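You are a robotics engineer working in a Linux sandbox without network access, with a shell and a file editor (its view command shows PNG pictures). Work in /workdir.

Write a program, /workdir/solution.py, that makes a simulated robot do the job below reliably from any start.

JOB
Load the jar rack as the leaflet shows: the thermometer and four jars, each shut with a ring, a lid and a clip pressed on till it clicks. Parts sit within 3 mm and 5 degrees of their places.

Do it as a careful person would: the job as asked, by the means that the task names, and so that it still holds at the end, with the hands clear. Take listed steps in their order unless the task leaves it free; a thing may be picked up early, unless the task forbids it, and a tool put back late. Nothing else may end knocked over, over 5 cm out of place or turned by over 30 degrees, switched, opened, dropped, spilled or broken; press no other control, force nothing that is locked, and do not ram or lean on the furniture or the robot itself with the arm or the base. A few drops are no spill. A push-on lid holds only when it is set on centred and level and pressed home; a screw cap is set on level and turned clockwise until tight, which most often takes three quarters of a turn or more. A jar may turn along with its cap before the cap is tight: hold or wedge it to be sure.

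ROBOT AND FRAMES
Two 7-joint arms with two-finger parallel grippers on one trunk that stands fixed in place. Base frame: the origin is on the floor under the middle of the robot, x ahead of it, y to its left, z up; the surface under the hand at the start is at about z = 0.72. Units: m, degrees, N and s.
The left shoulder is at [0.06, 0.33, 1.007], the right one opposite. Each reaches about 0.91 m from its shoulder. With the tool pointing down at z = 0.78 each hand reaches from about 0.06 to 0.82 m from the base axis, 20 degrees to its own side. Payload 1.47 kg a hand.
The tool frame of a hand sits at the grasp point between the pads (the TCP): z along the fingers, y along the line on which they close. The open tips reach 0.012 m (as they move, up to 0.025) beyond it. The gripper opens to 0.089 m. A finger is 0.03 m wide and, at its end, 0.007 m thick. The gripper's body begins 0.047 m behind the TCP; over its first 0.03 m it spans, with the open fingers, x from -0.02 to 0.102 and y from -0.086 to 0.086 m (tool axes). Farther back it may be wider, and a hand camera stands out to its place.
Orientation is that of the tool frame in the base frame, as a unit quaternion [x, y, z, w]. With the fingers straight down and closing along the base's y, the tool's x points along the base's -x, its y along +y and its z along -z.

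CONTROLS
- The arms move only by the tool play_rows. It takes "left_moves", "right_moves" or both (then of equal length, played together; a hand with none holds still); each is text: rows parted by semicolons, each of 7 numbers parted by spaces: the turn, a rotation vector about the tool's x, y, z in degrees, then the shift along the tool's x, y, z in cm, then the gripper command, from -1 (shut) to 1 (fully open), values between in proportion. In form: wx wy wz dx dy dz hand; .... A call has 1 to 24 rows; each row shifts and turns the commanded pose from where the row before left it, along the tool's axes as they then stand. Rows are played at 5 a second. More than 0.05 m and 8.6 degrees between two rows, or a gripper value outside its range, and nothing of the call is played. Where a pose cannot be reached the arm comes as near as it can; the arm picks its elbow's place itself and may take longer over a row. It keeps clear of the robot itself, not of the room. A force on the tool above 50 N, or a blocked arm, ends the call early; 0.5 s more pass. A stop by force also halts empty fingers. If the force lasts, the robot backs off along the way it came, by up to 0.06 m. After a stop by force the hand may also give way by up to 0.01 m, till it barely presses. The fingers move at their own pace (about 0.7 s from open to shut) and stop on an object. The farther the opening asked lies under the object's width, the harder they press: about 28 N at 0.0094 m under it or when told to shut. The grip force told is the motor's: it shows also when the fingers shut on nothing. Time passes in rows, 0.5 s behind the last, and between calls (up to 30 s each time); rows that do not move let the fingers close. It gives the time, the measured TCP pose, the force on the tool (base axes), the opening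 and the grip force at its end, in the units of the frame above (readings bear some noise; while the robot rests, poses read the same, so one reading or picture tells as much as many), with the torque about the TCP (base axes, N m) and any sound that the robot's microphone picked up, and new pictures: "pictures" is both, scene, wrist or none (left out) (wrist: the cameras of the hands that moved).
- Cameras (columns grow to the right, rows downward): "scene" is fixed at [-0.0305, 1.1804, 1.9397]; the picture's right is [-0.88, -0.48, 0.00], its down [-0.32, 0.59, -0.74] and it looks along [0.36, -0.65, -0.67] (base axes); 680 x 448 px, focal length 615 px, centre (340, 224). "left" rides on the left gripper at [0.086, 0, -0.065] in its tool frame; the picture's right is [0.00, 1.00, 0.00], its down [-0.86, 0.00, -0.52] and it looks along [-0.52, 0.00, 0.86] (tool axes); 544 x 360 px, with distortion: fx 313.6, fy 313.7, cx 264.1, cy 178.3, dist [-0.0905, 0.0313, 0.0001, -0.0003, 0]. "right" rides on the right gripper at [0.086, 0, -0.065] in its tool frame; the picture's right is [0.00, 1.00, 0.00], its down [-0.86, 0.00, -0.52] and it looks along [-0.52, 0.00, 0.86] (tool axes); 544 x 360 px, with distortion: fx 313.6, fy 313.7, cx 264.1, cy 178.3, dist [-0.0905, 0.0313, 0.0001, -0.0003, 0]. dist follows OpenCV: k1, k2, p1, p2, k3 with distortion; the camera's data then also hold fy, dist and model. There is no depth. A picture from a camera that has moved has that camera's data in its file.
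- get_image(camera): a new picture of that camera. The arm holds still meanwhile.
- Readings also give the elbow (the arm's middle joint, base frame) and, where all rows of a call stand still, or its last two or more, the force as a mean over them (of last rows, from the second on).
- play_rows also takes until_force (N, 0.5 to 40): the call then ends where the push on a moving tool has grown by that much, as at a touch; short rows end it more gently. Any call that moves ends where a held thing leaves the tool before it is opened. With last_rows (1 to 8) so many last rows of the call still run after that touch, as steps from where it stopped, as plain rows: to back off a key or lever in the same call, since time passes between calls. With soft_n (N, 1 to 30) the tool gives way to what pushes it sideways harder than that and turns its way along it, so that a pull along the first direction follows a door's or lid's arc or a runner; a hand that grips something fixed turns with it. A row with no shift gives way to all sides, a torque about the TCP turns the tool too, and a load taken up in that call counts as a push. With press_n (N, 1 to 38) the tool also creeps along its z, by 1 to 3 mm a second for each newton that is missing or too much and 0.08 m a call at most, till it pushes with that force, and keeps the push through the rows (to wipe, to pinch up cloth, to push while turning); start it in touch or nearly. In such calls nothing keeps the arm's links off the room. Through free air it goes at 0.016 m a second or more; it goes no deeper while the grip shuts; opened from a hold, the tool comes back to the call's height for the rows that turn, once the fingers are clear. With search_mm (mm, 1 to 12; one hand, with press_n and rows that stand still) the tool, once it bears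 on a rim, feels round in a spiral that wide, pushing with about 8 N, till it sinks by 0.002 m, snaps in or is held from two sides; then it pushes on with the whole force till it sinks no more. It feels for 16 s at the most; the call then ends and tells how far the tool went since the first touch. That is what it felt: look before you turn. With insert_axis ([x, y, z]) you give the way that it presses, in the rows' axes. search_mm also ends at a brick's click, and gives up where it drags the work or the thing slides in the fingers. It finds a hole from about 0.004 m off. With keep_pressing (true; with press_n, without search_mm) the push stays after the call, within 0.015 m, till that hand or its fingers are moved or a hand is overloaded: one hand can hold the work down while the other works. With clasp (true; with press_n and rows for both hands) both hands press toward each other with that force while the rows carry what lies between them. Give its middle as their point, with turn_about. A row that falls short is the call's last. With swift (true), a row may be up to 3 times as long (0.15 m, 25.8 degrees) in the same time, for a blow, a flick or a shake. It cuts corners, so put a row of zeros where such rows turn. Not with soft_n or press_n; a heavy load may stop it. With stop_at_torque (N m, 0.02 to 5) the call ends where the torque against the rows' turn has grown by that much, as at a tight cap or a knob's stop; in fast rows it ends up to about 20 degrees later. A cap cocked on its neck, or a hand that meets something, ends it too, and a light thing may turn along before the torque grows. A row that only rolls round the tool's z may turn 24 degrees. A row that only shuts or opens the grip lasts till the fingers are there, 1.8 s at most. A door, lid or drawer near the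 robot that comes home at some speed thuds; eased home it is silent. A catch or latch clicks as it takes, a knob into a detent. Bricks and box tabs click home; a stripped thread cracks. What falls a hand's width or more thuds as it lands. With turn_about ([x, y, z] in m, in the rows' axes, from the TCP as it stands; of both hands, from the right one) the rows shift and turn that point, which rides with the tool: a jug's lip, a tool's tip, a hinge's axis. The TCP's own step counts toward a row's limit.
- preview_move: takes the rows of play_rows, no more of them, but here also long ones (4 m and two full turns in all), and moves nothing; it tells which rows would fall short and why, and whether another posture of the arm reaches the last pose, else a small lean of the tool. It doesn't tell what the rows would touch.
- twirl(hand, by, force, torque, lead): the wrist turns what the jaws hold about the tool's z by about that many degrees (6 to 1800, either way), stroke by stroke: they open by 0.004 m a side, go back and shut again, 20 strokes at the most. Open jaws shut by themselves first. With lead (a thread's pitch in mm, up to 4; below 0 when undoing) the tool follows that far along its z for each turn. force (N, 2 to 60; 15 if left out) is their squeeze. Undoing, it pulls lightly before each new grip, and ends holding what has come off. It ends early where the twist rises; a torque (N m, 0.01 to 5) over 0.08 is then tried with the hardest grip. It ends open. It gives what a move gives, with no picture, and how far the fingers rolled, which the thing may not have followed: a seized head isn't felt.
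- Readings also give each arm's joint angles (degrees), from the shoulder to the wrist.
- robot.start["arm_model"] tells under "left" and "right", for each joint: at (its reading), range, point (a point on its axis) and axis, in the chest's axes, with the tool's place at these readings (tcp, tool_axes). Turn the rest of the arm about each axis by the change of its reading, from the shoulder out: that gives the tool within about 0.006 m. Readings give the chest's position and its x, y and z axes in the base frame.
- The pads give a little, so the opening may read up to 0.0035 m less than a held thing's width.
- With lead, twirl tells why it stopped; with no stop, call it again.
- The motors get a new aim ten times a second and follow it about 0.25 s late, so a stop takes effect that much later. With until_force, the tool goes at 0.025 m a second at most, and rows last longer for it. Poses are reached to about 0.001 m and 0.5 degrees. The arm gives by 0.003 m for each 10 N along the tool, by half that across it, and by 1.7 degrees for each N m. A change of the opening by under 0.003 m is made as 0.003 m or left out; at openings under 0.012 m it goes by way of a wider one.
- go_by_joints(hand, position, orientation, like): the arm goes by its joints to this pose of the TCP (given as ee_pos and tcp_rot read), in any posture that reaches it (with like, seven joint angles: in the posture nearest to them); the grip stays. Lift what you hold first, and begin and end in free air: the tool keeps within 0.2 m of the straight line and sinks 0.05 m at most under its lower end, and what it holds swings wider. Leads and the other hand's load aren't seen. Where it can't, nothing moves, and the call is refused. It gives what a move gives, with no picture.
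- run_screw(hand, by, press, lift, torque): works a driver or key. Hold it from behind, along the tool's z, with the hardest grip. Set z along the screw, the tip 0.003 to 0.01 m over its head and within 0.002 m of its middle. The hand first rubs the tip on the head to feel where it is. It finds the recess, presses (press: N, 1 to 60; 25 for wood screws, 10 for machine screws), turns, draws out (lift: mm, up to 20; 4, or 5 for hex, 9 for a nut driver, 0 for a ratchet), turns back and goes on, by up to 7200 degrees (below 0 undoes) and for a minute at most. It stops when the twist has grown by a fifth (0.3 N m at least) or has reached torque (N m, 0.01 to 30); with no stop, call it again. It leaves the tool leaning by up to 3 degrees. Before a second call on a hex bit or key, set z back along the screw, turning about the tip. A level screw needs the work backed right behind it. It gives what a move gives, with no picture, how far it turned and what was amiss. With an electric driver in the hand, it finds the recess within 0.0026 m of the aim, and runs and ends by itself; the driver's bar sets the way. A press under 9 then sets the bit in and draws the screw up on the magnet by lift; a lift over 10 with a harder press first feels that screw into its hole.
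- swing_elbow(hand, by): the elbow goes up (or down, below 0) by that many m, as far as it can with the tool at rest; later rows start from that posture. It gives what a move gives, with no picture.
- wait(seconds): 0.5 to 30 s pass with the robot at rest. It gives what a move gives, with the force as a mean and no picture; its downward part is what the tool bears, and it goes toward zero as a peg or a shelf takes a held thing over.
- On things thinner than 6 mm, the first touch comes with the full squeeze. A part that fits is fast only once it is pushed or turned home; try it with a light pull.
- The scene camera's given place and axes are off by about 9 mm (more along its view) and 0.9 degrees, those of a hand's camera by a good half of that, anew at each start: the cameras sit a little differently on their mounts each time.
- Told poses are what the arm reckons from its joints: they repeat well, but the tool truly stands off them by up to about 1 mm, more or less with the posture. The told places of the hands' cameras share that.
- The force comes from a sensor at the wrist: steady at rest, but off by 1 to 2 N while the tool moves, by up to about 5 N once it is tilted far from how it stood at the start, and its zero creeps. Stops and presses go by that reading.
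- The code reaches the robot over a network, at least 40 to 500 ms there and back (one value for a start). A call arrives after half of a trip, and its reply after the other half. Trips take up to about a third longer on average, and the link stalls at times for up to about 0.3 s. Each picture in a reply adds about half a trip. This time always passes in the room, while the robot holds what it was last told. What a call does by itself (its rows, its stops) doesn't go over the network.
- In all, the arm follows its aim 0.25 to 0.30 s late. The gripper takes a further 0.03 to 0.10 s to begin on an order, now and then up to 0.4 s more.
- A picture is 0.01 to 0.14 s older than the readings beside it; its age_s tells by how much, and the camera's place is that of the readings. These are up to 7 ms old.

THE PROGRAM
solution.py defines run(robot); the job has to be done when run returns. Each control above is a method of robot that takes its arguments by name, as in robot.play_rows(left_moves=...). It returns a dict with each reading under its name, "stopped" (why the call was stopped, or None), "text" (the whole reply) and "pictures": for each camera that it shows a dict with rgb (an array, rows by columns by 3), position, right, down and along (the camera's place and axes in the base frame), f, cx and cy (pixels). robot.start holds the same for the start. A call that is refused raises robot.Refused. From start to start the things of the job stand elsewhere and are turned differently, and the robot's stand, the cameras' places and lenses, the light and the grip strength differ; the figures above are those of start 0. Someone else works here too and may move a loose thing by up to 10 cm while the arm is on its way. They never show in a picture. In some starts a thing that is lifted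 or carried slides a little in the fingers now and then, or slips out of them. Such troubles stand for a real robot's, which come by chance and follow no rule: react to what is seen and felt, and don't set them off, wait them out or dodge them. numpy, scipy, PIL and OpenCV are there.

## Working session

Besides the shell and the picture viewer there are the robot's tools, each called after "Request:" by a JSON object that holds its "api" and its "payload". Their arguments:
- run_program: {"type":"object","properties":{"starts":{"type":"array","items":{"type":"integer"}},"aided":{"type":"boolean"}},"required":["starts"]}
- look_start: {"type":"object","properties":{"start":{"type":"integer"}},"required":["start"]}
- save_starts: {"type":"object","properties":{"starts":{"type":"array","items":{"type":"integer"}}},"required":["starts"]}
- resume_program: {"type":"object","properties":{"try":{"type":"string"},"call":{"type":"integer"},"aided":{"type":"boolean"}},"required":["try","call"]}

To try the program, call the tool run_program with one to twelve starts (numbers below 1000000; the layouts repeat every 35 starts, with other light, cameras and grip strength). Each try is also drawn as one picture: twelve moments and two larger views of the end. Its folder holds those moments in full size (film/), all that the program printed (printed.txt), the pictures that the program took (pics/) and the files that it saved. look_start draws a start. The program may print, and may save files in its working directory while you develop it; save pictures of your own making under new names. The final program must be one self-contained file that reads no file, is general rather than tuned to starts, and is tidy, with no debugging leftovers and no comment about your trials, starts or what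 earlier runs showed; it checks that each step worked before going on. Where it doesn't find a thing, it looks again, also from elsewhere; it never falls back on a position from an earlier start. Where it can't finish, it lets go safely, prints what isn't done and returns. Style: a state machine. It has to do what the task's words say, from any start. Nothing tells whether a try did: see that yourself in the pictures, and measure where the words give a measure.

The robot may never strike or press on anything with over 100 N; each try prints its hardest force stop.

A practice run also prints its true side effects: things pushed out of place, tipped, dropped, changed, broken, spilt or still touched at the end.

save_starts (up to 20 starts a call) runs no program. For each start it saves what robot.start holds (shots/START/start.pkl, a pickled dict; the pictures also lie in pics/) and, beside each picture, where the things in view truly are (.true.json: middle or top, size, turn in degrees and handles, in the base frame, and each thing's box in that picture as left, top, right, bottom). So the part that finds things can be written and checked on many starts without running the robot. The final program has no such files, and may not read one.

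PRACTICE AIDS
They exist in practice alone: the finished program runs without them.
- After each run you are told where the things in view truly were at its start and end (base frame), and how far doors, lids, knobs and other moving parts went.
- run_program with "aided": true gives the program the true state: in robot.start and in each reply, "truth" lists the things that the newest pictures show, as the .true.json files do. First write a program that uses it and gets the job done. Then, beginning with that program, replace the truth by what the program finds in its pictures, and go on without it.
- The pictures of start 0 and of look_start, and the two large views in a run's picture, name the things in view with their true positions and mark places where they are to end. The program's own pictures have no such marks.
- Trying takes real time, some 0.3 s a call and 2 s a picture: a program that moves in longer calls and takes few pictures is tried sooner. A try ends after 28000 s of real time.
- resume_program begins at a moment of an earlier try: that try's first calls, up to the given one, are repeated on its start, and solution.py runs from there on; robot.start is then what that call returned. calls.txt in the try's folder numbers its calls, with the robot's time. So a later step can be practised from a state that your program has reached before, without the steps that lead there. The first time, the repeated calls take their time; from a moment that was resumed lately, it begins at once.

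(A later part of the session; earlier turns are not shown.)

```bash
cd /workdir; cat src/b_arm.py src/c_view.py
```

```text
# ---------------------------------------------------------------- the arms

FULL_GAP = 0.0889
CAMERA_MOUNT = pose(Rotation.from_matrix(np.array(
    [[0, 1, 0], [-0.8552, 0, -0.5183], [-0.5183, 0, 0.8552]]).T).as_matrix(), [0.086, 0, -0.065])
WRIST = pose(np.eye(3), [0, 0, -0.25])
FINGERS_DOWN = np.diag([1.0, -1.0, -1.0])


def tip_depth(gap):
    """How far the finger tips reach beyond the TCP; they swing on 55 mm links."""
    return np.sqrt(0.055 ** 2 - (0.0355 - (FULL_GAP - gap) / 2) ** 2) - 0.030


def raised(swing, lean, roll=0.0):
    """Joint angles with the hand high and pointing down, and the upper arm at a small lean."""
    return np.array([swing, lean, 0, 97 * DEG - lean, 0, 83 * DEG, roll])


class Arm:
    """One arm: its kinematics, and the pose and opening that it was last told."""

    def __init__(self, robot, side):
        self.robot, self.side, self.reading = robot, side, robot.start
        model = robot.start["arm_model"][side]
        origin, chest = np.array(robot.start["chest position"]), np.array(robot.start["chest axes"])
        self.at, self.limits = np.radians(model["at"]), np.radians(model["range"])
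        self.points = origin + np.array(model["point"]) @ chest
        self.axes = unit(np.array(model["axis"]) @ chest)
        self.tool = pose(Rotation.from_matrix((np.array(model["tool_axes"]) @ chest).T).as_matrix(),
                         origin + np.array(model["tcp"]) @ chest)
        self.skews = np.cross(np.eye(3)[None], self.axes[:, None])
        self.shoulder = self.points[0]
        self.outward = np.sign(self.shoulder[1])
        self.aim = self.measured
        self.gap, self.clicks, self.trail = FULL_GAP, 0, []

    def read(self, name):
        return np.array(self.reading[f"{self.side}_{name}"])

    @property
    def measured(self):
        return pose(Rotation.from_quat(self.read("tcp_rot")).as_matrix(), self.read("ee_pos"))

    @property
    def joints(self):
        return np.radians(self.read("joint angles"))

    @property
    def wound_up(self):
        """Whether rows have let the joints drift round against each other."""
        q = self.joints
        return abs(q[2]) > 80 * DEG or abs(q[4]) > 120 * DEG or np.abs(q[:, None] - self.limits).min() < 8 * DEG

    def tool_at(self, q):
        return self.forward(q[None])[0][0]

    def forward(self, q):
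        """Tool poses, joint places and joint axes for rows of joint angles."""
        change = q - self.at
        rot, shift = np.tile(np.eye(3), (len(q), 1, 1)), np.zeros((len(q), 3))
        points, axes = [], []
        for i, skew in enumerate(self.skews):
            points.append(rot @ self.points[i] + shift)
            axes.append(rot @ self.axes[i])
            angle = change[:, i, None, None]
            rot = rot @ (np.eye(3) + np.sin(angle) * skew + (1 - np.cos(angle)) * (skew @ skew))
            shift = points[-1] - rot @ self.points[i]
        return pose(rot, shift) @ self.tool, np.stack(points, 1), np.stack(axes, 1)

    def solve(self, tools):
        """Elbow-up joint angles for tool poses, and how much each strains the arm (inf: no way)."""
        way = place_of(tools @ WRIST) - self.shoulder
        q = np.tile([0, 0.4, 0, 1.8, 0, 0.9, 0], (len(tools), 1))
        q[:, 0] = np.arctan2(way[:, 1], way[:, 0]) * self.axes[0, 2]
        now, _, axes = self.forward(q)
        q[:, 6] = spin_of(np.linalg.inv(now) @ tools) * np.sign(dot(axes[:, 6], now[:, :3, 2]))
        for pull in np.geomspace(0.05, 0.001, 18):
            now, points, axes = self.forward(q)
            error = np.c_[place_of(tools) - place_of(now),
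                          0.3 * rotvec(tools[:, :3, :3] @ np.swapaxes(now[:, :3, :3], 1, 2))]
            slope = np.concatenate([np.cross(axes, place_of(now)[:, None] - points), 0.3 * axes], 2)
            rest = pull ** 2 * np.array([0, 0, 1, 0, 0.15, 0, 0])
            normal = slope @ np.swapaxes(slope, 1, 2) + np.diag(rest + 2e-4)
            step = np.linalg.solve(normal, slope @ error[..., None] - (rest * q)[..., None])[..., 0]
            q += step * np.minimum(1, 0.5 / np.maximum(np.abs(step).max(1, keepdims=True), 1e-9))
            q[:, 3] = np.maximum(q[:, 3], 35 * DEG)
        q[:, 6] = wrapped(q[:, 6])
        room = np.minimum(q - self.limits[:, 0], self.limits[:, 1] - q).min(1)
        stretch = np.linalg.norm(points[:, 4] - self.shoulder, axis=1)
        strain = (np.clip((stretch - 0.60) / 0.03, 0, None) ** 2 + np.clip(1 - room / 0.6, 0, None) ** 2
                  + 0.5 * q[:, 2] ** 2 + 0.3 * q[:, 4] ** 2 + ramp(q[:, 5], 0.4, 0))
        good = (np.linalg.norm(error, axis=1) < 0.001) & (room > 12 * DEG) & (stretch < 0.640)
        return q, np.where(good, strain, np.inf)

    def route(self, goal):
        """Poses on the way to a goal. The wrist goes straight, and the tool turns about the vertical whichever
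        way round the joints allow, so that what is upright at both ends stays upright between them.
        To and from a level tool the joints turn evenly instead, which keeps the wrist from flipping."""
        tools = self.forward(np.linspace(self.joints, self.solve(goal[None])[0][0], 30))[0]
        if max(self.aim[2, 2], goal[2, 2]) > -0.1 and angle_between(self.aim, goal) > 45 * DEG:
            return tools
        swept = rotvec(tools[1:, :3, :3] @ np.swapaxes(tools[:-1, :3, :3], 1, 2))[:, 2].sum()
        change = goal[:3, :3] @ self.aim[:3, :3].T
        spin = swept + wrapped(spin_of(change) - swept)
        lean = rotvec(turn(Z, -spin) @ change)
        angle, distance = np.hypot(spin, np.linalg.norm(lean)), np.linalg.norm(place_of(goal - self.aim))
        share = np.linspace(0, 1, 2 + int(max(angle / (7.5 * DEG), distance / 0.03)))
        wrists = np.linspace(place_of(self.aim @ WRIST), place_of(goal @ WRIST), len(share))
        return pose(turn(Z, share * spin) @ turn(lean, share) @ self.aim[:3, :3], wrists) @ np.linalg.inv(WRIST)

    def play(self, goals=(), gap=None, step=0.04, rest=0, **options):
        """Takes the tool through the poses in straight lines. Returns why it stopped, or None.

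        After a stop, the trail holds the last poses on the way, latest first.
        """
        self.gap = self.gap if gap is None else gap
        grip = np.clip(2 * self.gap / FULL_GAP - 1, -1, 1)
        path = [self.aim]
        for goal in goals:
            first = path[-1]
            shift, twist = place_of(goal) - place_of(first), rotvec(first[:3, :3].T @ goal[:3, :3])
            count = int(np.ceil(max(np.linalg.norm(shift) / step, np.linalg.norm(twist) / (8 * DEG), 1e-6)))
            path += [pose(first[:3, :3] @ turn(twist, part), place_of(first) + part * shift)
                     for part in np.arange(1, count + 1) / count]
        path += [path[-1]] * (rest if len(goals) else max(rest, 1))
        for first in range(0, len(path) - 1, 24):
            part = path[first:first + 25]
            rows = [np.linalg.inv(a) @ b for a, b in zip(part, part[1:])]
            text = ";".join(" ".join(f"{v:.4f}" for v in [*rotvec(row[:3, :3]) / DEG, *100 * place_of(row), grip])
                            for row in rows)
            self.reading = self.robot.play_rows(**{self.side + "_moves": text}, pictures="none", **options)
            self.clicks += "snap" in self.reading["text"]
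            stopped = self.reading["stopped"] or ("out of reach" in self.reading["text"] and "out of reach")
            if stopped:
                self.aim = self.measured
                reached = first + np.argmin(np.linalg.norm((part - self.aim)[:, :3] * (0.2, 0.2, 0.2, 1), axis=(1, 2)))
                self.trail = path[:max(reached, 1)][::-1][:2]
                return stopped
            self.aim = part[-1]
        return None

    def jump(self, q, splits=2):
        """Goes to a posture by the joints; where the robot finds no way, by way of the posture halfway there."""
        tool = self.tool_at(q)
        try:
            self.reading = self.robot.go_by_joints(
                hand=self.side, position=place_of(tool).tolist(), like=np.degrees(q).tolist(),
                orientation=Rotation.from_matrix(tool[:3, :3]).as_quat().tolist())
        except self.robot.Refused as refusal:
            if not splits:
                raise Trouble(f"the {self.side} arm can't get there: {refusal}") from None
            self.jump((self.joints + q) / 2, splits - 1)
            self.jump(q, splits - 1)
        self.aim = self.measured if self.reading["stopped"] else tool
        if self.reading["stopped"]:
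            raise Trouble(f"the {self.side} arm was stopped: {self.reading['stopped']}")


def tool_for_view(eye, target, heading):
    """Tool poses that put the hand camera at eye, facing target, its picture's top toward heading."""
    along = unit(target - eye)
    right = turn(Z, heading) @ -Y
    right = unit(right - along * np.sum(right * along, -1, keepdims=True))
    return pose(np.stack([right, np.cross(along, right), along], -1), eye) @ np.linalg.inv(CAMERA_MOUNT)



# ---------------------------------------------------------------- solids and outlines

class Block:
    """A box along its owner's axes; sizes in mm."""

    def __init__(self, x, y, z):
        self.low, self.high = np.array([x, y, z], float).T / 1000

    def slab(self, start, way, inset, axis):
        a = (self.low[axis] + inset - start[axis]) / way[axis]
        b = (self.high[axis] - inset - start[axis]) / way[axis]
        return np.minimum(a, b), np.maximum(a, b)

    def span(self, start, way, inset):
        """How far along each ray it enters and leaves the solid; rays are given as rows of x, y and z."""
        enter, leave = zip(*[self.slab(start, way, inset, axis) for axis in range(3)])
        return np.max(enter, 0), np.min(leave, 0)

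    @property
    def corners(self):
        return grid(*zip(self.low, self.high))

    def skin(self, step):
        """Points all over the surface."""
        points = grid(*[spaced(low, high, step) for low, high in zip(self.low, self.high)])
        return points[np.any((points == self.low) | (points == self.high), 1)]


class Drum(Block):
    """A cylinder along its owner's z; sizes in mm."""

    def __init__(self, radius, z, x=0, y=0):
        super().__init__((x - radius, x + radius), (y - radius, y + radius), z)
        self.radius, self.middle = radius / 1000, np.array([x, y]) / 1000

    def span(self, start, way, inset):
        x, y, square = start[0] - self.middle[0], start[1] - self.middle[1], way[0] ** 2 + way[1] ** 2
        nearest = -(x * way[0] + y * way[1]) / square
        half = ((self.radius - inset) ** 2 - (x + nearest * way[0]) ** 2 - (y + nearest * way[1]) ** 2) / square
        half = np.sign(half) * np.sqrt(np.abs(half))
        enter, leave = self.slab(start, way, inset, 2)
        return np.maximum(enter, nearest - half), np.minimum(leave, nearest + half)

    def skin(self, step):
        section = grid(spaced(0, self.radius, step), spaced(self.low[2], self.high[2], step))
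        rim = (section[:, 0] == self.radius) | np.isin(section[:, 1], (self.low[2], self.high[2]))
        return np.concatenate([circle(*1000 * np.r_[ring, self.middle], count=1 + int(6.3 * ring[0] / step))[:, :3]
                               for ring in section[rim]])


class Wall(Drum):
    """A tube's wall, as a ray meets it on its way into the hollow, or else on its way out."""

    def __init__(self, radii, z, inward):
        super().__init__(radii[1], z)
        self.hollow, self.inward = Drum(radii[0], (-9000, 9000)), inward

    def span(self, start, way, inset):
        enter, leave = super().span(start, way, inset)
        into, out = self.hollow.span(start, way, -inset)
        return (enter, np.minimum(leave, into)) if self.inward else (np.maximum(enter, out), leave)


def tube(radii, z):
    return [Wall(radii, z, inward) for inward in (True, False)]


class Slope(Block):
    """A wedge: the part of a box under the plane through its lowest front edge and its highest back edge."""

    def span(self, start, way, inset):
        enter, leave = super().span(start, way, inset)
        normal = unit(np.cross(self.high - self.low, Y))
        toward = np.tensordot(normal, way, 1)
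        cut = (self.low @ normal - np.tensordot(normal, start, 1) - inset) / toward
        return np.where(toward < 0, np.maximum(enter, cut), enter), np.where(toward < 0, leave, np.minimum(leave, cut))


def first_hit(solids, points, goal, inset):
    """The share of the way from each point to the goal at which a solid is met (inf: none)."""
    start, way = (np.moveaxis(rays, -1, 0).copy() for rays in np.broadcast_arrays(points, goal - points))
    way[np.abs(way) < 1e-9] = 1e-9
    hit = np.full(start.shape[1:], np.inf)
    for solid in solids:
        enter, leave = solid.span(start, way, inset)
        hit = np.where(np.minimum(leave, 1) > np.maximum(enter, 0), np.minimum(hit, enter), hit)
    return hit


def hidden(solids, points, eye):
    return first_hit(solids, points, eye, 0.0004) < np.inf


def circle(radius, z, x=0, y=0, count=36):
    """Edge samples as rows of a point (given in mm) and a tangent."""
    angle = (np.arange(count) + 0.5) * 2 * np.pi / count
    cos, sin, zero = np.cos(angle), np.sin(angle), 0 * angle
    return np.c_[np.c_[x + radius * cos, y + radius * sin, z + zero] / 1000, -sin, cos, zero]


def path(*corners, step=4.0):
    rows = []
    for a, b in zip(np.array(corners[:-1], float), np.array(corners[1:], float)):
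        count = max(1, round(np.linalg.norm(b - a) / step))
        part = (np.arange(count)[:, None] + 0.5) / count
        rows.append(np.c_[(a + part * (b - a)) / 1000, np.tile(unit(b - a), (count, 1))])
    return np.concatenate(rows)


def rectangle(x, y, z, step=4.0):
    return path(*[(x[i], y[j], z) for i, j in ((0, 0), (1, 0), (1, 1), (0, 1), (0, 0))], step=step)


class Shape:
    """Solids, the edges that show well, and round flanks (radius, heights) that show against the background.

    The screens are the solids as far as they hide those edges: without hollows and clear glass.
    """

    def __init__(self, solids, edges, flanks=(), screens=None):
        self.solids, self.edges = solids, np.concatenate(edges)
        self.screens = solids if screens is None else screens
        self.flanks = np.array([(side * radius, z) for radius, heights in flanks for z in heights
                                for side in (-1, 1)]).reshape(-1, 2) / 1000
        self.size = np.linalg.norm(self.edges[:, :3], axis=1).max()

    @cached_property
    def skin(self):
        return np.concatenate([solid.skin(0.005) for solid in self.solids])

    def outline(self, frames, eye):
        """Edge points and tangents in the base frame, and which of them face the eye."""
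        rot = frames[..., :3, :3]
        eye = (eye - place_of(frames))[..., None, :] @ rot
        rows = np.broadcast_to(self.edges, frames.shape[:-2] + self.edges.shape)
        if len(self.flanks):
            radius, height = self.flanks.T[..., None]
            toward = unit(eye * [1, 1, 0])
            cos = np.abs(radius) / np.maximum(apart(eye, 0 * Z)[..., None], np.abs(radius))
            points = (np.abs(radius) * cos * toward + radius * np.sqrt(1 - cos ** 2) * np.cross(Z, toward)
                      + height * Z)
            rows = np.concatenate([rows, np.concatenate([points, 0 * points + Z], -1)], -2)
        shown = ~hidden(self.screens, rows[..., :3], eye)
        return apply(frames, rows[..., :3]), rows[..., 3:] @ np.swapaxes(rot, -1, -2), shown


def finger_solids(gap, slack=0.0):
    half, tip = 500 * gap, 1000 * tip_depth(gap)
    return [Block((-15, 15), sorted((side * half, side * (half + thick + 1000 * slack))), (tip - far, tip - near))
            for side in (-1, 1) for thick, near, far in ((7, 0, 13), (13, 13, 32), (25, 32, 60))]


# ---------------------------------------------------------------- pictures

def grain_of(image, faint):
    """Edge normals as doubled angles, of length 1 on a clear edge."""
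    gx, gy = (cv2.Sobel(image, -1, *order, scale=1 / 8) for order in ((1, 0), (0, 1)))
    xx, yy, xy = dot(gx, gx), dot(gy, gy), dot(gx, gy)
    return np.dstack([xx - yy, 2 * xy]) / (xx + yy + faint ** 2 + 1e-6)[..., None]


def doubled(normals):
    return np.stack([normals[..., 0] ** 2 - normals[..., 1] ** 2, 2 * normals[..., 0] * normals[..., 1]], -1)


class Lens:
    """A hand camera, with what is learnt about it: where it truly sits, and how it renders the table's colour."""

    def __init__(self, picture):
        self.focal = np.array([picture["f"], picture["fy"]])
        self.centre = np.array([picture["cx"], picture["cy"]])
        self.dist, self.size = picture["dist"], picture["rgb"].shape[:2]
        self.mount, self.table = CAMERA_MOUNT, None


class Outlook:
    """What a hand camera has in sight at a pose of the tool and an opening of the fingers."""

    def __init__(self, lens, tool, gap):
        self.lens, self.tool, self.gap = lens, tool, gap

    @property
    def camera(self):
        return self.tool @ self.lens.mount

    @property
    def eye(self):
        return place_of(self.camera)

    def project(self, points):
        camera = self.camera
        x, y, z = np.tensordot(camera[:3, :3].T, points - place_of(camera), (1, -1))
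        x, y = x / np.maximum(z, 1e-4), y / np.maximum(z, 1e-4)
        k1, k2, p1, p2, k3 = self.lens.dist
        square = np.minimum(x * x + y * y, 2)
        gain = 1 + square * (k1 + square * (k2 + square * k3)) + 2 * (p2 * x + p1 * y)
        return np.stack([x * gain + p2 * square, y * gain + p1 * square], -1) * self.lens.focal + self.lens.centre

    @cached_property
    def free(self):
        """The pixels that the hand's own fingers leave free."""
        free = np.ones(self.lens.size, np.float32)
        for solid in finger_solids(self.gap):
            corners = solid.corners + 0.001 * np.sign(solid.corners - solid.corners.mean(0))
            pixels = np.clip(self.project(apply(self.tool, corners)), -2000, 2000)
            cv2.fillConvexPoly(free, cv2.convexHull(pixels.round().astype(np.int32)), 0)
        return free

    @staticmethod
    def sample(image, pixels):
        """The image's values at pixel places; zero outside."""
        flat = pixels.reshape(-1, 2).astype(np.float32)
        rows = np.resize(flat, (-(-len(flat) // 1024), min(len(flat), 1024), 2))
        values = cv2.remap(image, rows, None, cv2.INTER_LINEAR).reshape((-1,) + image.shape[2:])
        return values[:len(flat)].reshape(pixels.shape[:-1] + image.shape[2:])

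    def inside(self, pixels):
        x, y = np.moveaxis(pixels, -1, 0)
        return (x > 3) & (y > 3) & (x < self.lens.size[1] - 4) & (y < self.lens.size[0] - 4)

    def sees(self, pixels):
        return (self.sample(self.free, pixels) > 0.99) & self.inside(pixels)

    def normals(self, points, tangents):
        pixels = self.project(points)
        return pixels, unit(self.project(points + 1e-4 * tangents) - pixels)[..., ::-1] * [1, -1]

    def scale(self, point):
        """Pixels per metre at a point."""
        return self.lens.focal[0] / np.linalg.norm(point - self.eye)


class View(Outlook):
    """One picture of a hand camera."""

    def __init__(self, picture, lens, gap):
        axes = Rotation.from_matrix(np.c_[picture["right"], picture["down"], picture["along"]]).as_matrix()
        super().__init__(lens, pose(axes, picture["position"]) @ np.linalg.inv(CAMERA_MOUNT), gap)
        rgb = picture["rgb"].astype(np.float32)
        noise = np.median(np.abs(cv2.Laplacian(rgb[..., 1], -1)))
        self.smooth = cv2.GaussianBlur(rgb, (0, 0), np.clip(0.5 + 0.03 * noise, 0.6, 0.9))
        self.light = cv2.GaussianBlur(self.smooth.mean(-1), (0, 0), 2) + 0.3 * np.median(self.smooth)

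    @cached_property
    def grain(self):
        return grain_of(self.smooth, 0.05 * self.light)

    @cached_property
    def chroma(self):
        level = np.log(self.smooth + 4)
        return level[..., ::2] - level[..., 1:2]

    @cached_property
    def paints(self):
        """How much each pixel looks like each material, with the table's colour as the white balance."""
        red, blue = np.moveaxis(self.chroma - self.lens.table, -1, 0)
        bright = np.log((self.smooth.max(-1) + 4) / (np.median(self.smooth.max(-1)) + 4))

        def near(to_red, to_blue, spread):
            return np.exp(-(((red - to_red) ** 2 + (blue - to_blue) ** 2) / spread ** 2) ** 2)

        paints = {
            "table": near(0, -0.01, 0.10),
            "steel": near(0.14, -0.07, 0.085) * ramp(bright, 0.6, 0.3),
            "glass": np.maximum(near(0.05, -0.17, 0.09), 0.7 * ramp(self.smooth.min(-1), 205, 235)),
            "paper": near(0.16, -0.11, 0.10) * ramp(bright, -0.45, -0.1),
            "wood": ramp(blue, -0.25, -0.35) * ramp(blue, -1.2, -0.9) * ramp(red, 0.2, 0.3) * ramp(red, 0.8, 0.65),
            "rubber": ramp(red, 0.6, 0.85) * ramp(red + 1.6 * blue, 0.3, 0),
            "red": ramp(red + blue, 0, 0.08) * ramp(red, 0.18, 0.26),
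            "dark": ramp(bright, 0.2, -0.6) * ramp(blue, -1.0, -0.4) * ramp(red, 0.9, 0.5)}
        return {name: (255 * paint).astype(np.uint8) for name, paint in paints.items()}

    def paint(self, name, pixels):
        return self.sample(self.paints[name], pixels) / 255

    def edges(self, points, tangents, reach):
        """For each sample the offset in pixels to the edge next to it, its clearness, and pixels per metre."""
        pixels, normal = self.normals(points, tangents)
        steps = np.arange(-reach - 1, reach + 1.01, 0.5)
        line = pixels[:, None] + steps[:, None] * normal[:, None]
        profile = np.stack([self.sample(self.smooth, line + along * normal[:, None, ::-1] * [1, -1])
                            for along in (-1, 0, 1)])
        across = np.linalg.norm(profile.mean(0)[:, 2:] - profile.mean(0)[:, :-2], axis=-1)
        along = np.linalg.norm(profile[2] - profile[0], axis=-1)[:, 2:-2] / 2
        before, here, after = across[:, :-2], across[:, 1:-1], across[:, 2:]
        clear = np.clip(here - 1.5 * along, 0, None) * (here > before) * (here >= after)
        clear = clear ** 2 / (clear ** 2 + (0.045 * self.sample(self.light, pixels)[:, None]) ** 2 + 1e-6)
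        offset = steps[2:-2] + 0.25 * (before - after) / np.minimum(before - 2 * here + after, -1e-9)
        best = np.arange(len(points)), np.argmax(clear * np.exp(-(steps[2:-2] / reach) ** 2), 1)
        slope = np.stack([np.sum((self.project(points + 1e-4 * axis) - pixels) * normal, -1)
                          for axis in (X, Y, Z)], -1) / 1e-4
        return np.clip(offset[best], -reach, reach), clear[best], slope
```

```bash
cd /workdir; cat src/d_kinds.py
```

```text
# ---------------------------------------------------------------- the things of the job

TABLE = 0.72
BOARD = TABLE + 0.009
FLOORS = TABLE, BOARD
UPRIGHT = np.eye(3)[None]


def headings(step, whole=360):
    return turn(Z, np.arange(0, whole, step) * DEG)


def leaning(step, pitch, roll=0):
    return headings(step) @ turn(Y, roll * DEG) @ turn(X, pitch * DEG)


def dots(radius, z, count=6):
    return circle(radius, z, count=count)[:, :3]


def facing(points, normals):
    """Marks that only count where they are seen squarely, as under glass; a longer normal allows more slant."""
    return np.c_[points, np.broadcast_to(normals, points.shape)]


def shown_marks(marks, frames, eye):
    """Where marks are in the base frame, and how much each counts from the eye."""
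    points = apply(frames, marks[:, :3])
    if marks.shape[1] == 3:
        return points, np.ones(points.shape[:-1])
    return points, ramp(dot(marks[:, 3:] @ np.swapaxes(frames[..., :3, :3], -1, -2), unit(eye - points)), 0.6, 1)


@dataclass(eq=False)
class Kind:
    """What a kind of thing looks like: its shape, and the marks on it and beside it that have and lack its paint.

    Its rests are rows of a pitch in degrees at which it lies firm, and the floors on which it may do so.
    Its leans are orientations in which it may be propped on an edge, its stands those in which it may be set down.
    It is let go from the drop above its seat, and is home if it bears within the leeway of that.
    """
    name: str
    count: int
    shape: Shape
    paint: str
    marks: np.ndarray
    beside: np.ndarray
    rests: tuple = ()
    leans: tuple = ()
    stands: tuple = (UPRIGHT,)
    drop: float = 0.0
    leeway: float = 0.0045
    spins: bool = False
    sure: float = 0.3
    plain: float = 0.25

    def resting(self, turns, floor):
        """Poses over the origin with the lowest point on the floor."""
        return pose(turns, np.outer(floor - np.min(turns[:, 2] @ self.shape.skin.T, 1), Z))


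def board(name, solids, edges):
    shape = Shape([Block((-130, 130), (-135, 135), (0, 9))] + solids,
                  [rectangle((-129.6, 129.6), (-134.8, 134.8), 9, step=14)] + edges, screens=solids[:1])
    return Kind(name, 1, shape, "wood", rectangle((-115, 115), (-120, 120), 9, step=60)[:, :3],
                rectangle((-148, 148), (-153, 153), 0, step=75)[:, :3], sure=0.36)


def clip_edges(y):
    return [path((-30.15, y, -20), (-30.15, y, 10.8), (30.15, y, 10.8), (30.15, y, -20), step=5),
            path((-27.75, y, -15), (-27.75, y, 8.8), (27.75, y, 8.8), (27.75, y, -15), step=5),
            path((-10.6, 0.9 * y, 12), (-10.6, 0.9 * y, 21.2), (10.6, 0.9 * y, 21.2), (10.6, 0.9 * y, 12))]


CUPS = grid((-43, 43), (-43, 43))
HOLDER = np.array([70, -90])
PEDESTALS = around(94.5, 31.5)[::2]

RACK = Kind("rack", 1, Shape(
    [Drum(97, (0, 9)), Drum(11, (9, 62))] + [Drum(28.5, (9, 29), *cup) for cup in CUPS],
    [circle(97, 8.7, count=80), circle(7.6, 60, count=20)]
    + [circle(*rim, *cup, count=16) for cup in CUPS for rim in ((27, 28.5), (25.1, 25.3))],
    screens=[Drum(97, (0, 8.7)), Drum(11, (9, 60))] + [Drum(28.5, (9, 25.3), *cup) for cup in CUPS]),
    "steel", np.r_[dots(88, 9, 12), dots(40, 9)], dots(112, 0, 12), plain=0.45)
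JAR_BOARD = board(
    "jar board", [Drum(16, (9, 44), *HOLDER)] + [Drum(radius, (9, top), -85, y) for y in PEDESTALS
                                                   for radius, top in ((21.5, 19), (17, 23))],
    [circle(10, 44, *HOLDER, 10)] + [circle(17.3, 23, -85, y, 12) for y in PEDESTALS])
LID_BOARD = board("lid board", [Block((-94.5, 94.5), (-111, -59), (9, 40.2))],
                  [rectangle((-94, 94), (-110.7, -59.3), 39.9, step=8)])
LEAFLET = Kind("leaflet", 1, Shape(
    [Slope((-3, 152), (-212, 212), (0, 280))],
    [path((144, 210.4, 260), (0, 210.4, 2), (0, -210.4, 2), (144, -210.4, 260), (144, 210.4, 260), step=14)],
    screens=[]), "paper", grid((0.05, 0.2, 0.5, 0.85), around(0.195, 0.065)) @ [[0.144, 0, 0.26], [0, 1, 0]],
    np.r_[grid([-0.015], around(0.2, 0.04), [0]), grid((0.01, 0.03), (-0.235, 0.235), [0])], sure=0.2)

JAR_SIDE = np.r_[dots(21, -22, 9), dots(21, -6, 10), dots(21, 10, 11)]
JAR_OUTWARD = unit(JAR_SIDE * (1, 1, 0))
JAR = Kind("jar", 4, Shape(
    [Drum(24, (-40, 25)), Drum(27, (25, 30)), Drum(20, (30, 40))],
    [circle(27, 30), circle(27, 24.8), circle(16.4, 38.5), circle(16.4, 35.5),
     circle(18.5, -36, count=24), circle(22, -40, count=24)],
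    flanks=[(21, range(-30, 22, 6)), (24, range(-30, 22, 12)), (27, (25.8, 27.4, 29)), (19.7, (32, 34, 36, 38))],
    screens=[Drum(21, (-36, 24.8)), Drum(27, (24.8, 30)), Drum(19, (30, 35.5)),
             *tube((16.4, 19), (35.5, 38.5)), *tube((17.6, 19.2), (35, 40.2))]),
    "red", np.r_[facing(dots(11, 37, 8), 3 * Z), facing(JAR_SIDE, JAR_OUTWARD)],
    np.r_[facing(dots(18.5, 39, 8), 3 * Z), facing(0.021 * JAR_OUTWARD + 0.032 * Z, JAR_OUTWARD)],
    rests=((0, FLOORS), (87.3, FLOORS)), leans=[leaning(20, pitch) for pitch in (25, 50, 70, 105)],
    stands=(UPRIGHT, leaning(30, 87.3)), spins=True, leeway=0.011, plain=0.4)
RING = Kind("ring", 4, Shape(
    [Drum(27, (-1.5, 1.5))], [circle(26.9, 1.4), circle(27, -1.5), circle(20.7, 1.4)]),
    "rubber", dots(24, 1.5, 12), dots(12, 1.5),
    rests=((0, FLOORS + (BOARD + 0.010, BOARD + 0.070)),), leans=(leaning(60, 15),), drop=0.004, spins=True)
LID = Kind("lid", 4, Shape(
    [Drum(27, (-8, 2.6)), Drum(25, (2.6, 5)), Drum(9, (5, 7.8))],
    [circle(26.95, -8), circle(26.95, 2.6), circle(25, 5.1, count=24), circle(11, 5, count=16),
     circle(8.95, 7.7, count=16), circle(20.8, -8, count=24)]),
    "glass", np.r_[facing(np.r_[dots(19, 5, 8), dots(5, 8, 3)], 1.4 * Z), facing(dots(16, -8, 10), -1.4 * Z),
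                   facing(dots(27, -4, 16), unit(dots(27, 0, 16)))],
    np.r_[facing(dots(36, -2, 8), 1.4 * Z), facing(dots(36, -2, 8), -1.4 * Z)],
    rests=((0, FLOORS), (180, FLOORS)), leans=(leaning(45, 15),), spins=True)
CLIP = Kind("clip", 4, Shape(
    [Block((-30.15, 30.15), (-6, 6), (8.8, 10.8)), Block((-10.6, 10.6), (-5.6, 5.6), (10.8, 21.2)),
     Block((-30.15, -27.75), (-6, 6), (-21, 8.8)), Block((27.75, 30.15), (-6, 6), (-21, 8.8))],
    clip_edges(-6) + clip_edges(6) + [path((side * x, -5, z), (side * x, 5, z), step=3.3) for side in (-1, 1)
                                      for x, z in ((30.15, 10.8), (10.5, 21), (29.7, -20.8), (25.4, -16.2))]),
    "dark", grid((-0.007, 0, 0.007), (-0.002, 0.002), [0.017]),
    np.r_[grid((-0.018, 0.018), [0], [0.022]), grid([0], [0], [0.031])],
    rests=((90, FLOORS), (0, (TABLE, BOARD + 0.003)), (180, FLOORS)),
    leans=[leaning(10, *lean) for lean in ((73, 0), (90, -10), (90, 10), (108, 0), (122, 0), (143, 0))],
    stands=(headings(30, 180), leaning(30, 90)), leeway=0.006, plain=0.75)
THERMOMETER = Kind("thermometer", 1, Shape(
    [Drum(7, (-69, -8)), Drum(7.5, (-8, 53)), Drum(8.9, (53, 65)), Drum(6.1, (65, 69))],
    [circle(8.85, 53, count=16), circle(8.85, 64.7, count=12), circle(6.1, 69, count=16)],
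    flanks=[(7, range(-64, -10, 6)), (7.5, range(-5, 50, 6)), (8.9, (55, 58, 61, 64))]),
    "red", dots(3, 61, 4), dots(16, 61), rests=((0, (BOARD,)), (89.3, FLOORS)),
    stands=(leaning(30, 89.3),), spins=True, leeway=0.011)

FURNITURE = RACK, JAR_BOARD, LID_BOARD, LEAFLET
PARTS = JAR, RING, LID, CLIP, THERMOMETER


@dataclass(eq=False)
class Thing:
    kind: Kind
    frame: np.ndarray
    score: float = 0.0

    @property
    def place(self):
        return place_of(self.frame)

    def hides(self, points, eye):
        inverse = np.linalg.inv(self.frame)
        return hidden(self.kind.shape.solids, apply(inverse, points), apply(inverse, eye[None]))


def finger_shape(gap):
    half, tip, edges = 500 * gap, 1000 * tip_depth(gap) - 1.5, []
    for side in (-1, 1):
        pad, back = side * half, side * (half + 7.2)
        edges += [path((-11, pad, tip), (11, pad, tip), step=2),
                  path((-14.9, pad, tip - 3), (-14.9, pad, tip - 25), step=2),
                  path((15, back, tip), (15, back, tip - 10), step=1.5),
                  path((15, side * (half + 3), tip), (15, side * (half + 6), tip), step=0.75)]
    return Shape([], edges)
```

```bash
cd /workdir; cat src/f_plan.py
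```

```text
# ---------------------------------------------------------------- room for the hand

HOVER = 0.07
HAND_BODY = np.concatenate([solid.skin(0.016) for solid in (
    Block((-22, 33), (-52, 52), (-100, -47)), Block((-38, 40), (-52, 52), (-145, -100)),
    Block((-57, -30), (-18, 18), (-120, -72)), Block((38, 72), (-15, 15), (-125, -90)),
    Block((72, 103), (-15, 15), (-100, -59)), Block((103, 116), (-15, 15), (-100, -75)),
    Drum(42, (-200, -145)), Drum(55, (-300, -200)))])


@cache
def hand_cloud(width, slack):
    """The hand while it opens from a width by a slack a side: points, and the room they need beside and below."""
    fingers = finger_solids(width, slack)
    gap = 1000 * (width + 2 * slack)
    knuckles = [Block((-10, 10), sorted((side * 500 * width, side * (58 + gap / 3))), (-75, -24 - 370 * width))
                for side in (-1, 1)]
    return [(np.concatenate([solid.skin(0.004) for solid in fingers[::3]]), 0.0015, 0.0),
            (np.concatenate([solid.skin(0.007) for solid in fingers[1::3] + fingers[2::3] + knuckles]), 0.003, 0.002),
            (HAND_BODY, 0.0075, 0.003)]


def backed_off(tools, by=0.02):
    """Tool poses drawn back along the pads, as nearly upward as may be."""
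    closing = tools[..., :3, 1]
    return shifted(tools, by * unit(Z - closing * closing[..., 2:]))


class Ground:
    """The height of everything on the table, as a map."""
    CELL = 0.0015
    XS, YS = np.arange(0.05, 1.2, CELL), around(0.95, CELL)

    def __init__(self, clutter, things=()):
        self.height = np.broadcast_to(clutter, (len(self.XS), len(self.YS))).astype(np.float32)
        self.widened = [self.height]
        for thing in things:
            solids, inverse = thing.kind.shape.solids, np.linalg.inv(thing.frame)
            i, j = self.cells(apply(thing.frame, np.concatenate([solid.corners for solid in solids])))
            rows, columns = slice(max(i.min() - 1, 0), i.max() + 2), slice(max(j.min() - 1, 0), j.max() + 2)
            tops, patch = grid(self.XS[rows], self.YS[columns], [TABLE + 0.5]), self.height[rows, columns]
            hit = first_hit(solids, apply(inverse, tops), apply(inverse, tops - 0.5 * Z), -0.0002)
            patch[:] = np.maximum(patch, TABLE + 0.5 - 0.0002 - 0.5 * hit.reshape(patch.shape))

    def cells(self, points):
        return tuple(np.clip((points[..., i] - axis[0]) / self.CELL + 0.5, 0, len(axis) - 1).astype(int)
                     for i, axis in enumerate((self.XS, self.YS)))

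    def under(self, points, margin):
        """The greatest height within a margin of each point."""
        steps = round(margin / self.CELL)
        while len(self.widened) <= steps:
            brush = cv2.getStructuringElement(cv2.MORPH_CROSS if len(self.widened) % 2 == 0 else cv2.MORPH_RECT, (3, 3))
            self.widened.append(cv2.dilate(self.widened[-1], brush))
        return self.widened[steps][self.cells(points)]

    def clearance(self, tools, cloud):
        """How far each pose could sink before the cloud lacks room; only the sign counts once it is below zero."""
        room = np.full(len(tools), np.inf)
        for points, beside, below in cloud:
            alive = np.flatnonzero(room > 0)
            for first in range(0, len(alive), 200):
                part = alive[first:first + 200]
                places = apply(tools[part], points)
                room[part] = np.minimum(room[part], np.min(places[..., 2] - self.under(places, beside), 1) - below)
        return room

    def room_to_grip(self, tools, width, slack):
        """The hand's clearance at gripping poses and on its way into them."""
        room = self.clearance(tools, hand_cloud(width, slack))
        slanted = (room > 0) & (np.abs(tools[:, 2, 1]) > 0.1)
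        room[slanted] = np.minimum(room[slanted], self.clearance(backed_off(tools[slanted]), hand_cloud(width, slack)))
        return room

    def strain(self, arm, tools):
        """As Arm.solve, but also without a way where the forearm would come near something."""
        q, strain = arm.solve(tools)
        joints = arm.forward(q)[1]
        forearm = joints[:, 4, None] + np.linspace(0, 1, 7)[:, None] * (joints[:, 3] - joints[:, 4])[:, None]
        clear = np.all(forearm[..., 2] - 0.07 > self.under(forearm, 0.045), 1)
        return q, np.where(clear, strain, np.inf)

    def open_spots(self, count=7):
        """Flat places with much room round them, within easy reach."""
        height = self.height[::4, ::4]
        brush = cv2.getStructuringElement(cv2.MORPH_ELLIPSE, (21, 21))
        flat = (cv2.dilate(height, brush) - cv2.erode(height, brush) < 0.001) & (height < BOARD + 0.001)
        room = ndimage.distance_transform_edt(height < BOARD + 0.004) * 4 * self.CELL
        spots = np.c_[grid(self.XS[::4], self.YS[::4]), height.ravel()]
        merit = np.where(flat, np.minimum(room, 0.16), -np.inf).ravel() - 0.3 * apart(spots, (0.5, 0))
        found = []
        while len(found) < count and np.isfinite(merit.max()):
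            found.append(spots[np.argmax(merit)])
            merit[apart(spots, found[-1]) < 0.12] = -np.inf
        return found


TABLE_SPOTS = grid(Ground.XS[::4], Ground.YS[::4], [TABLE]).reshape(len(Ground.XS[::4]), -1, 3)


def bare_table(views):
    return np.any([(view.paint("table", pixels) > 0.3) & view.sees(pixels)
                   for view in views for pixels in [view.project(TABLE_SPOTS)]], 0)


def table_ends(views):
    """The least and the greatest y at which the table is seen; walls and cupboards may stand beyond."""
    depth = ndimage.binary_opening(bare_table(views), np.ones((5, 5))).sum(0) * 4 * Ground.CELL
    return Ground.YS[::4][depth > 0.06][[0, -1]]


def find_clutter(views, things):
    """Heights for whatever else covers the table, and for all that is not seen to be table."""
    known = Ground(TABLE, things).under(TABLE_SPOTS, 0.012) > TABLE + 0.001
    covered = ndimage.binary_opening(~(known | bare_table(views)), np.ones((5, 5)))
    rise = np.minimum(ndimage.distance_transform_edt(covered) * 4 * Ground.CELL * 0.8, 0.05)
    return TABLE + np.kron(rise, np.ones((4, 4)))[:len(Ground.XS), :len(Ground.YS)]


# ---------------------------------------------------------------- grips

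@dataclass(eq=False)
class Hold:
    """Two faces of a thing for the pads (sizes in mm).

    The jaws close along the axis across the middle; the hand comes from the given angles round that axis.
    The face holds samples of the faces, of which the pads should cover as many as wanted.
    The hold bears the thing up to the given tilt.
    """
    axis: np.ndarray
    middle: tuple
    width: float
    face: np.ndarray
    wanted: int
    angles: range
    cost: float = 0.0
    seats: bool = True
    tilt: float = 181


def rim_hold(width, low, high, wanted, angles, **more):
    return Hold(Y, (0, 0, (low + high) / 2), width, grid([0], [0], np.arange(low + 0.25, high, 0.5)),
                2 * wanted, angles, **more)


BLOCK_SIDE = grid(around(10, 2), [0], np.arange(10, 21, 2))
HOLDS = {
    JAR: [rim_hold(54, 25, 30, 5, range(-40, 41, 10), tilt=25),
          rim_hold(48, -22, 18, 24, range(-150, 151, 10), cost=0.5)],
    RING: [rim_hold(54, -1.5, 1.5, 3, range(-35, 36, 7))],
    LID: [rim_hold(54, -8, 2.6, 8, range(-40, 41, 8)), rim_hold(54, -8, 2.6, 8, range(150, 211, 10), seats=False)],
    CLIP: [Hold(Y, (0, 0, 15), 12, BLOCK_SIDE, 45, range(-40, 41, 10)),
           Hold(X, (0, 0, -3), 60.3, grid([0], around(5, 1), np.arange(-19, 10, 2)), 50, range(-180, 180, 10), 0.5),
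           Hold(Z, (0, 0, 15), 12.4, grid(around(10, 2), around(5, 1), [15]), 70,
                (*range(-140, -39, 10), *range(40, 141, 10)), cost=0.3, seats=False),
           Hold(Y, (0, 0, 15), 12, BLOCK_SIDE, 45, range(140, 221, 10), cost=1, seats=False),
           Hold(X, (28.95, 0, -5), 2.4, grid([29], around(5, 1), np.arange(-14, 6, 2)), 60, range(40, 321, 10),
                cost=3.5, seats=False)],
    THERMOMETER: [rim_hold(17.8, 53, 65, 11, range(-40, 41, 10)),
                  rim_hold(15, 15, 45, 20, range(-120, 121, 10), cost=1)]}


def tried(tools, failures):
    """How often each pose, or one much like it, has failed."""
    return sum((np.linalg.norm(place_of(tools) - place_of(failure), axis=1) < 0.02)
               & (np.sum(tools[:, :3, :3] * failure[:3, :3], (1, 2)) > 2.85) for failure in failures)


class Grips:
    """All grips on a kind of thing: the tool's pose in the thing's frame, the hold, and how poor the grip is."""

    def __init__(self, kind):
        turns, rows = [], []
        places = grid(around(12, 4), (-6, -3, 0, 2, 4, 6, 8, 11, 14, 18)) / 1000
        for index, hold in enumerate(HOLDS[kind]):
            width, front = hold.width / 1000, X if hold.axis is Z else -Z
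            for angle, flip in product(hold.angles, (1,) if kind.spins or hold.axis is Y else (1, -1)):
                closing, along = flip * hold.axis, turn(hold.axis, angle * DEG) @ front
                rot = np.c_[np.cross(closing, along), closing, along]
                middles = np.c_[places[:, 0], 0 * places[:, 0], tip_depth(width) - places[:, 1]]
                tools = pose(rot, np.array(hold.middle) / 1000 - middles @ rot.T)
                x, _, z = np.moveaxis(apply(np.linalg.inv(tools), hold.face / 1000), -1, 0)
                cover = np.sum((np.abs(x) < 0.013) & (np.abs(tip_depth(width) - 0.014 - z) < 0.013), 1) / hold.wanted
                skin = apply(np.linalg.inv(tools), kind.shape.skin)
                blocked = np.any([np.all((skin > solid.low + 0.0004) & (skin < solid.high - 0.0004), -1).any(1)
                                  for solid in finger_solids(width + 0.0004, 0.003) + [PALM]], 0)
                cost = hold.cost + 2 * np.clip(1 - cover, 0, 1) ** 2 + (places[:, 0] / 0.025) ** 2
                if kind in (RING, LID):
                    cost += ramp(np.abs(unit(place_of(tools @ CAMERA_MOUNT))[:, 2]), np.cos(55 * DEG), np.cos(75 * DEG))
                rows += [(tool, len(turns), index, poor) for tool, poor, good
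                         in zip(tools, cost, (cover > 0.35) & ~blocked) if good]
                turns.append(pose(rot, np.array(hold.middle) / 1000 - 0.012 * along))
        self.kind, self.turns = kind, np.array(turns)
        self.tools, self.turn, self.hold, self.cost = map(np.array, zip(*rows))
        self.seats = np.array([hold.seats for hold in HOLDS[kind]])[self.hold]
        self.spins = pose(headings(15 if kind.spins else 180), 0 * Z)

    def options(self, frames, arms, ground, failures=()):
        """The cost of each grip for each resting pose and arm, and the spin of the thing that gives it."""
        frames = frames[:, None] @ self.spins
        rough = frames[:, :, None] @ self.turns
        down = rough[..., 2, 2] < -np.cos(66 * DEG)
        down &= np.abs(rough[..., 2, 1]) < np.sin(42 * DEG)
        strain = np.full((len(arms),) + down.shape, np.inf)
        for own, arm in zip(strain, arms):
            near = down & (np.linalg.norm(place_of(rough @ WRIST) - arm.shoulder, axis=-1) < 0.72)
            if near.any():
                own[near] = ground.strain(arm, shifted(rough[near], 0.04 * Z))[1]
        strain = (strain + 0.8 * (1 + rough[..., 2, 2]) + 2 * rough[..., 2, 1] ** 2)[..., self.turn]
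        cramp = np.full(strain.shape[1:], np.inf)
        for index, hold in enumerate(HOLDS[self.kind]):
            borne = tilt_of(frames)[..., None] < hold.tilt * DEG
            which = np.nonzero(np.isfinite(strain).any(0) & (self.hold == index) & borne)
            tools = frames[which[:2]] @ self.tools[which[2]]
            room = ground.room_to_grip(tools, hold.width / 1000, SLACKS[-1])
            fits = room > 0.0007
            cost = np.where(fits, 0.8 * ramp(room, 0.0025, 0.0007), np.inf)
            cost[fits] += 0.5 * (ground.room_to_grip(tools[fits], hold.width / 1000, SLACKS[1]) < 0.0007)
            cramp[which] = cost + 1.5 * tried(tools, failures)
        cost = np.moveaxis(strain + cramp, 0, 1)
        return cost.min(2), cost.argmin(2)


PALM = Block((-25, 36), (-55, 55), (-100, -43))
SLACKS = 0.010, 0.0065, 0.0035
grips_on = cache(Grips)


@dataclass(eq=False)
class Move:
    """One pick and place: to a seat, to a free spot for a better grip (no seat), or to the other hand (no target)."""
    thing: Thing
    arm: Arm
    hold: Hold
    grip: np.ndarray
    source: np.ndarray
    target: np.ndarray = None
    seat: int = None


def levelled(thing):
    """The thing's frame; if it is round, spun so that its x is level."""
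    frame = thing.frame
    if not thing.kind.spins or tilt_of(frame) < 0.01:
        return frame
    level = unit(np.cross(Z, frame[:3, 2]))
    return pose(np.c_[level, np.cross(frame[:3, 2], level), frame[:3, 2]], thing.place)


def stages_for(kind, ground):
    """Poses in which a kind of part may be set down for a while."""
    return np.concatenate([shifted(kind.resting(turns, spot[2]), spot * (1, 1, 0))
                           for spot in ground.open_spots() for turns in kind.stands])


def plan_move(things, seats, arms, ground_without, failures):
    """The first move of the cheapest way to bring one of the things to one of the seats, or None."""
    kind, ground = things[0].kind, ground_without(None)
    grips = grips_on(kind)
    step_cost = 2 + grips.cost
    sources = np.array([levelled(thing) for thing in things])
    picks, pick_spins = map(np.concatenate, zip(*[grips.options(source[None], arms, ground_without(thing), failures)
                                                  for thing, source in zip(things, sources)]))
    targets = np.array(list(seats.values()))
    places, place_spins = grips.options(shifted(targets, kind.drop * Z), arms, ground, failures)
    places = np.where(grips.seats, places, np.inf)
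    hardest = np.argsort(-np.minimum(places.min((1, 2)), 99) * np.isfinite(places.min((1, 2))))[0]
    onward = np.where(np.arange(len(targets)) == hardest, 0, np.inf)
    if np.min(picks.min(0) + places[hardest] + step_cost) > 5:
        stages = stages_for(kind, ground)
        more, more_spins = grips.options(stages, arms, ground, failures)
        targets, places, place_spins = (np.concatenate(both) for both in
                                        ((targets, stages), (places, more), (place_spins, more_spins)))
        onward = np.r_[onward, np.full(len(stages), np.inf)]
        for _ in range(3):
            ahead = np.min(places + onward[:, None, None], 0) + step_cost
            onward[len(seats):] = np.min(more + ahead, (1, 2))
    ahead = places + onward[:, None, None]
    total = picks + np.where((kind is LID) & ~grips.seats, 9, ahead.min(0)) + step_cost
    if not np.isfinite(total.min()):
        return None
    thing, arm, grip = np.unravel_index(np.argmin(total), total.shape)
    target = np.argmin(ahead[:, arm, grip])
    move = Move(things[thing], arms[arm], HOLDS[kind][grips.hold[grip]], grips.tools[grip],
                sources[thing] @ grips.spins[pick_spins[thing, arm, grip]])
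    if np.isfinite(ahead[target, arm, grip]):
        move.target = targets[target] @ grips.spins[place_spins[target, arm, grip]]
        move.seat = list(seats)[target] if target < len(seats) else None
    return move


def plan_hand_over(load, giver, taker, ground):
    """Poses in which two hands face each other round a lid, with their jaws crosswise."""
    turns = turn(Z, np.radians((-30, 0, 30)))[:, None] @ turn(X, giver.outward * np.pi / 2) @ headings(15)
    frames = pose(turns.reshape(-1, 1, 3, 3), grid((0.45, 0.55, 0.65), [0], (1.0, 1.1))).reshape(-1, 4, 4)
    offers = frames @ np.linalg.inv(load.frame)
    closing = np.linalg.inv(load.frame)[:3, 1] * (1, 1, 0)
    grip = pose(np.c_[unit(closing), np.cross(-Z, unit(closing)), -Z], (tip_depth(0.054) - 0.0055) * Z)
    cost = 0
    for arm, tools in (giver, offers), (taker, frames @ grip), (taker, frames @ shifted(grip, HOVER * Z)):
        clear = ground.clearance(tools, hand_cloud(FULL_GAP, 0.0)) > 0.03
        cost += np.where(clear, ground.strain(arm, tools)[1], np.inf)
    if not np.isfinite(cost.min()):
        raise Trouble("no way to turn the lid over")
    return offers[np.argmin(cost)], grip


def plan_press(clip, arms, ground):
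    """The arm and the pose at which the lowest edge of its shut finger tips bears on the middle of a clip's top."""
    heading, lean = (grid(range(0, 360, 15), range(-50, 51, 10)) * DEG).T
    turns = turn(Z, heading) @ FINGERS_DOWN @ turn(Y, lean)
    edges = np.outer(-0.013 * np.sign(lean), X) + tip_depth(0) * Z
    tools = pose(turns, clip.place + 0.0212 * Z - dot(turns, edges[:, None]))
    cost = np.abs(lean) + 2 * np.abs(turns[:, :, 2] @ clip.frame[:3, 1])
    cost[ground.room_to_grip(tools, 0.0, SLACKS[-1]) < 0.002] = np.inf
    cost = cost + [ground.strain(arm, shifted(tools, 0.04 * Z))[1] for arm in arms]
    if not np.isfinite(cost.min()):
        raise Trouble("no way to press on the clip")
    arm, best = np.unravel_index(np.argmin(cost), cost.shape)
    return arms[arm], tools[best]


def plan_set_down(load, move, ground, failures):
    """The tool's pose that puts a load back, or else on a free spot; or None."""
    frames = np.concatenate([move.source[None], stages_for(load.kind, ground)])[:, None] @ grips_on(load.kind).spins
    tools, width = frames.reshape(-1, 4, 4) @ np.linalg.inv(load.frame), move.hold.width / 1000
    cost = 2.0 * (np.arange(len(tools)) >= frames.shape[1]) + tools[:, 2, 2] + 9 * tried(tools, failures)
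    cost += 6 * (ground.room_to_grip(tools, width, SLACKS[-1]) < -0.001)
    fits = (tools[:, 2, 2] < -0.4) & (ground.room_to_grip(shifted(tools, 0.015 * Z), width, SLACKS[-1]) > 0)
    cost[fits] += ground.strain(move.arm, shifted(tools[fits], HOVER * Z))[1]
    cost[~fits] = np.inf
    return tools[np.argmin(cost)] if np.isfinite(cost.min()) else None
```

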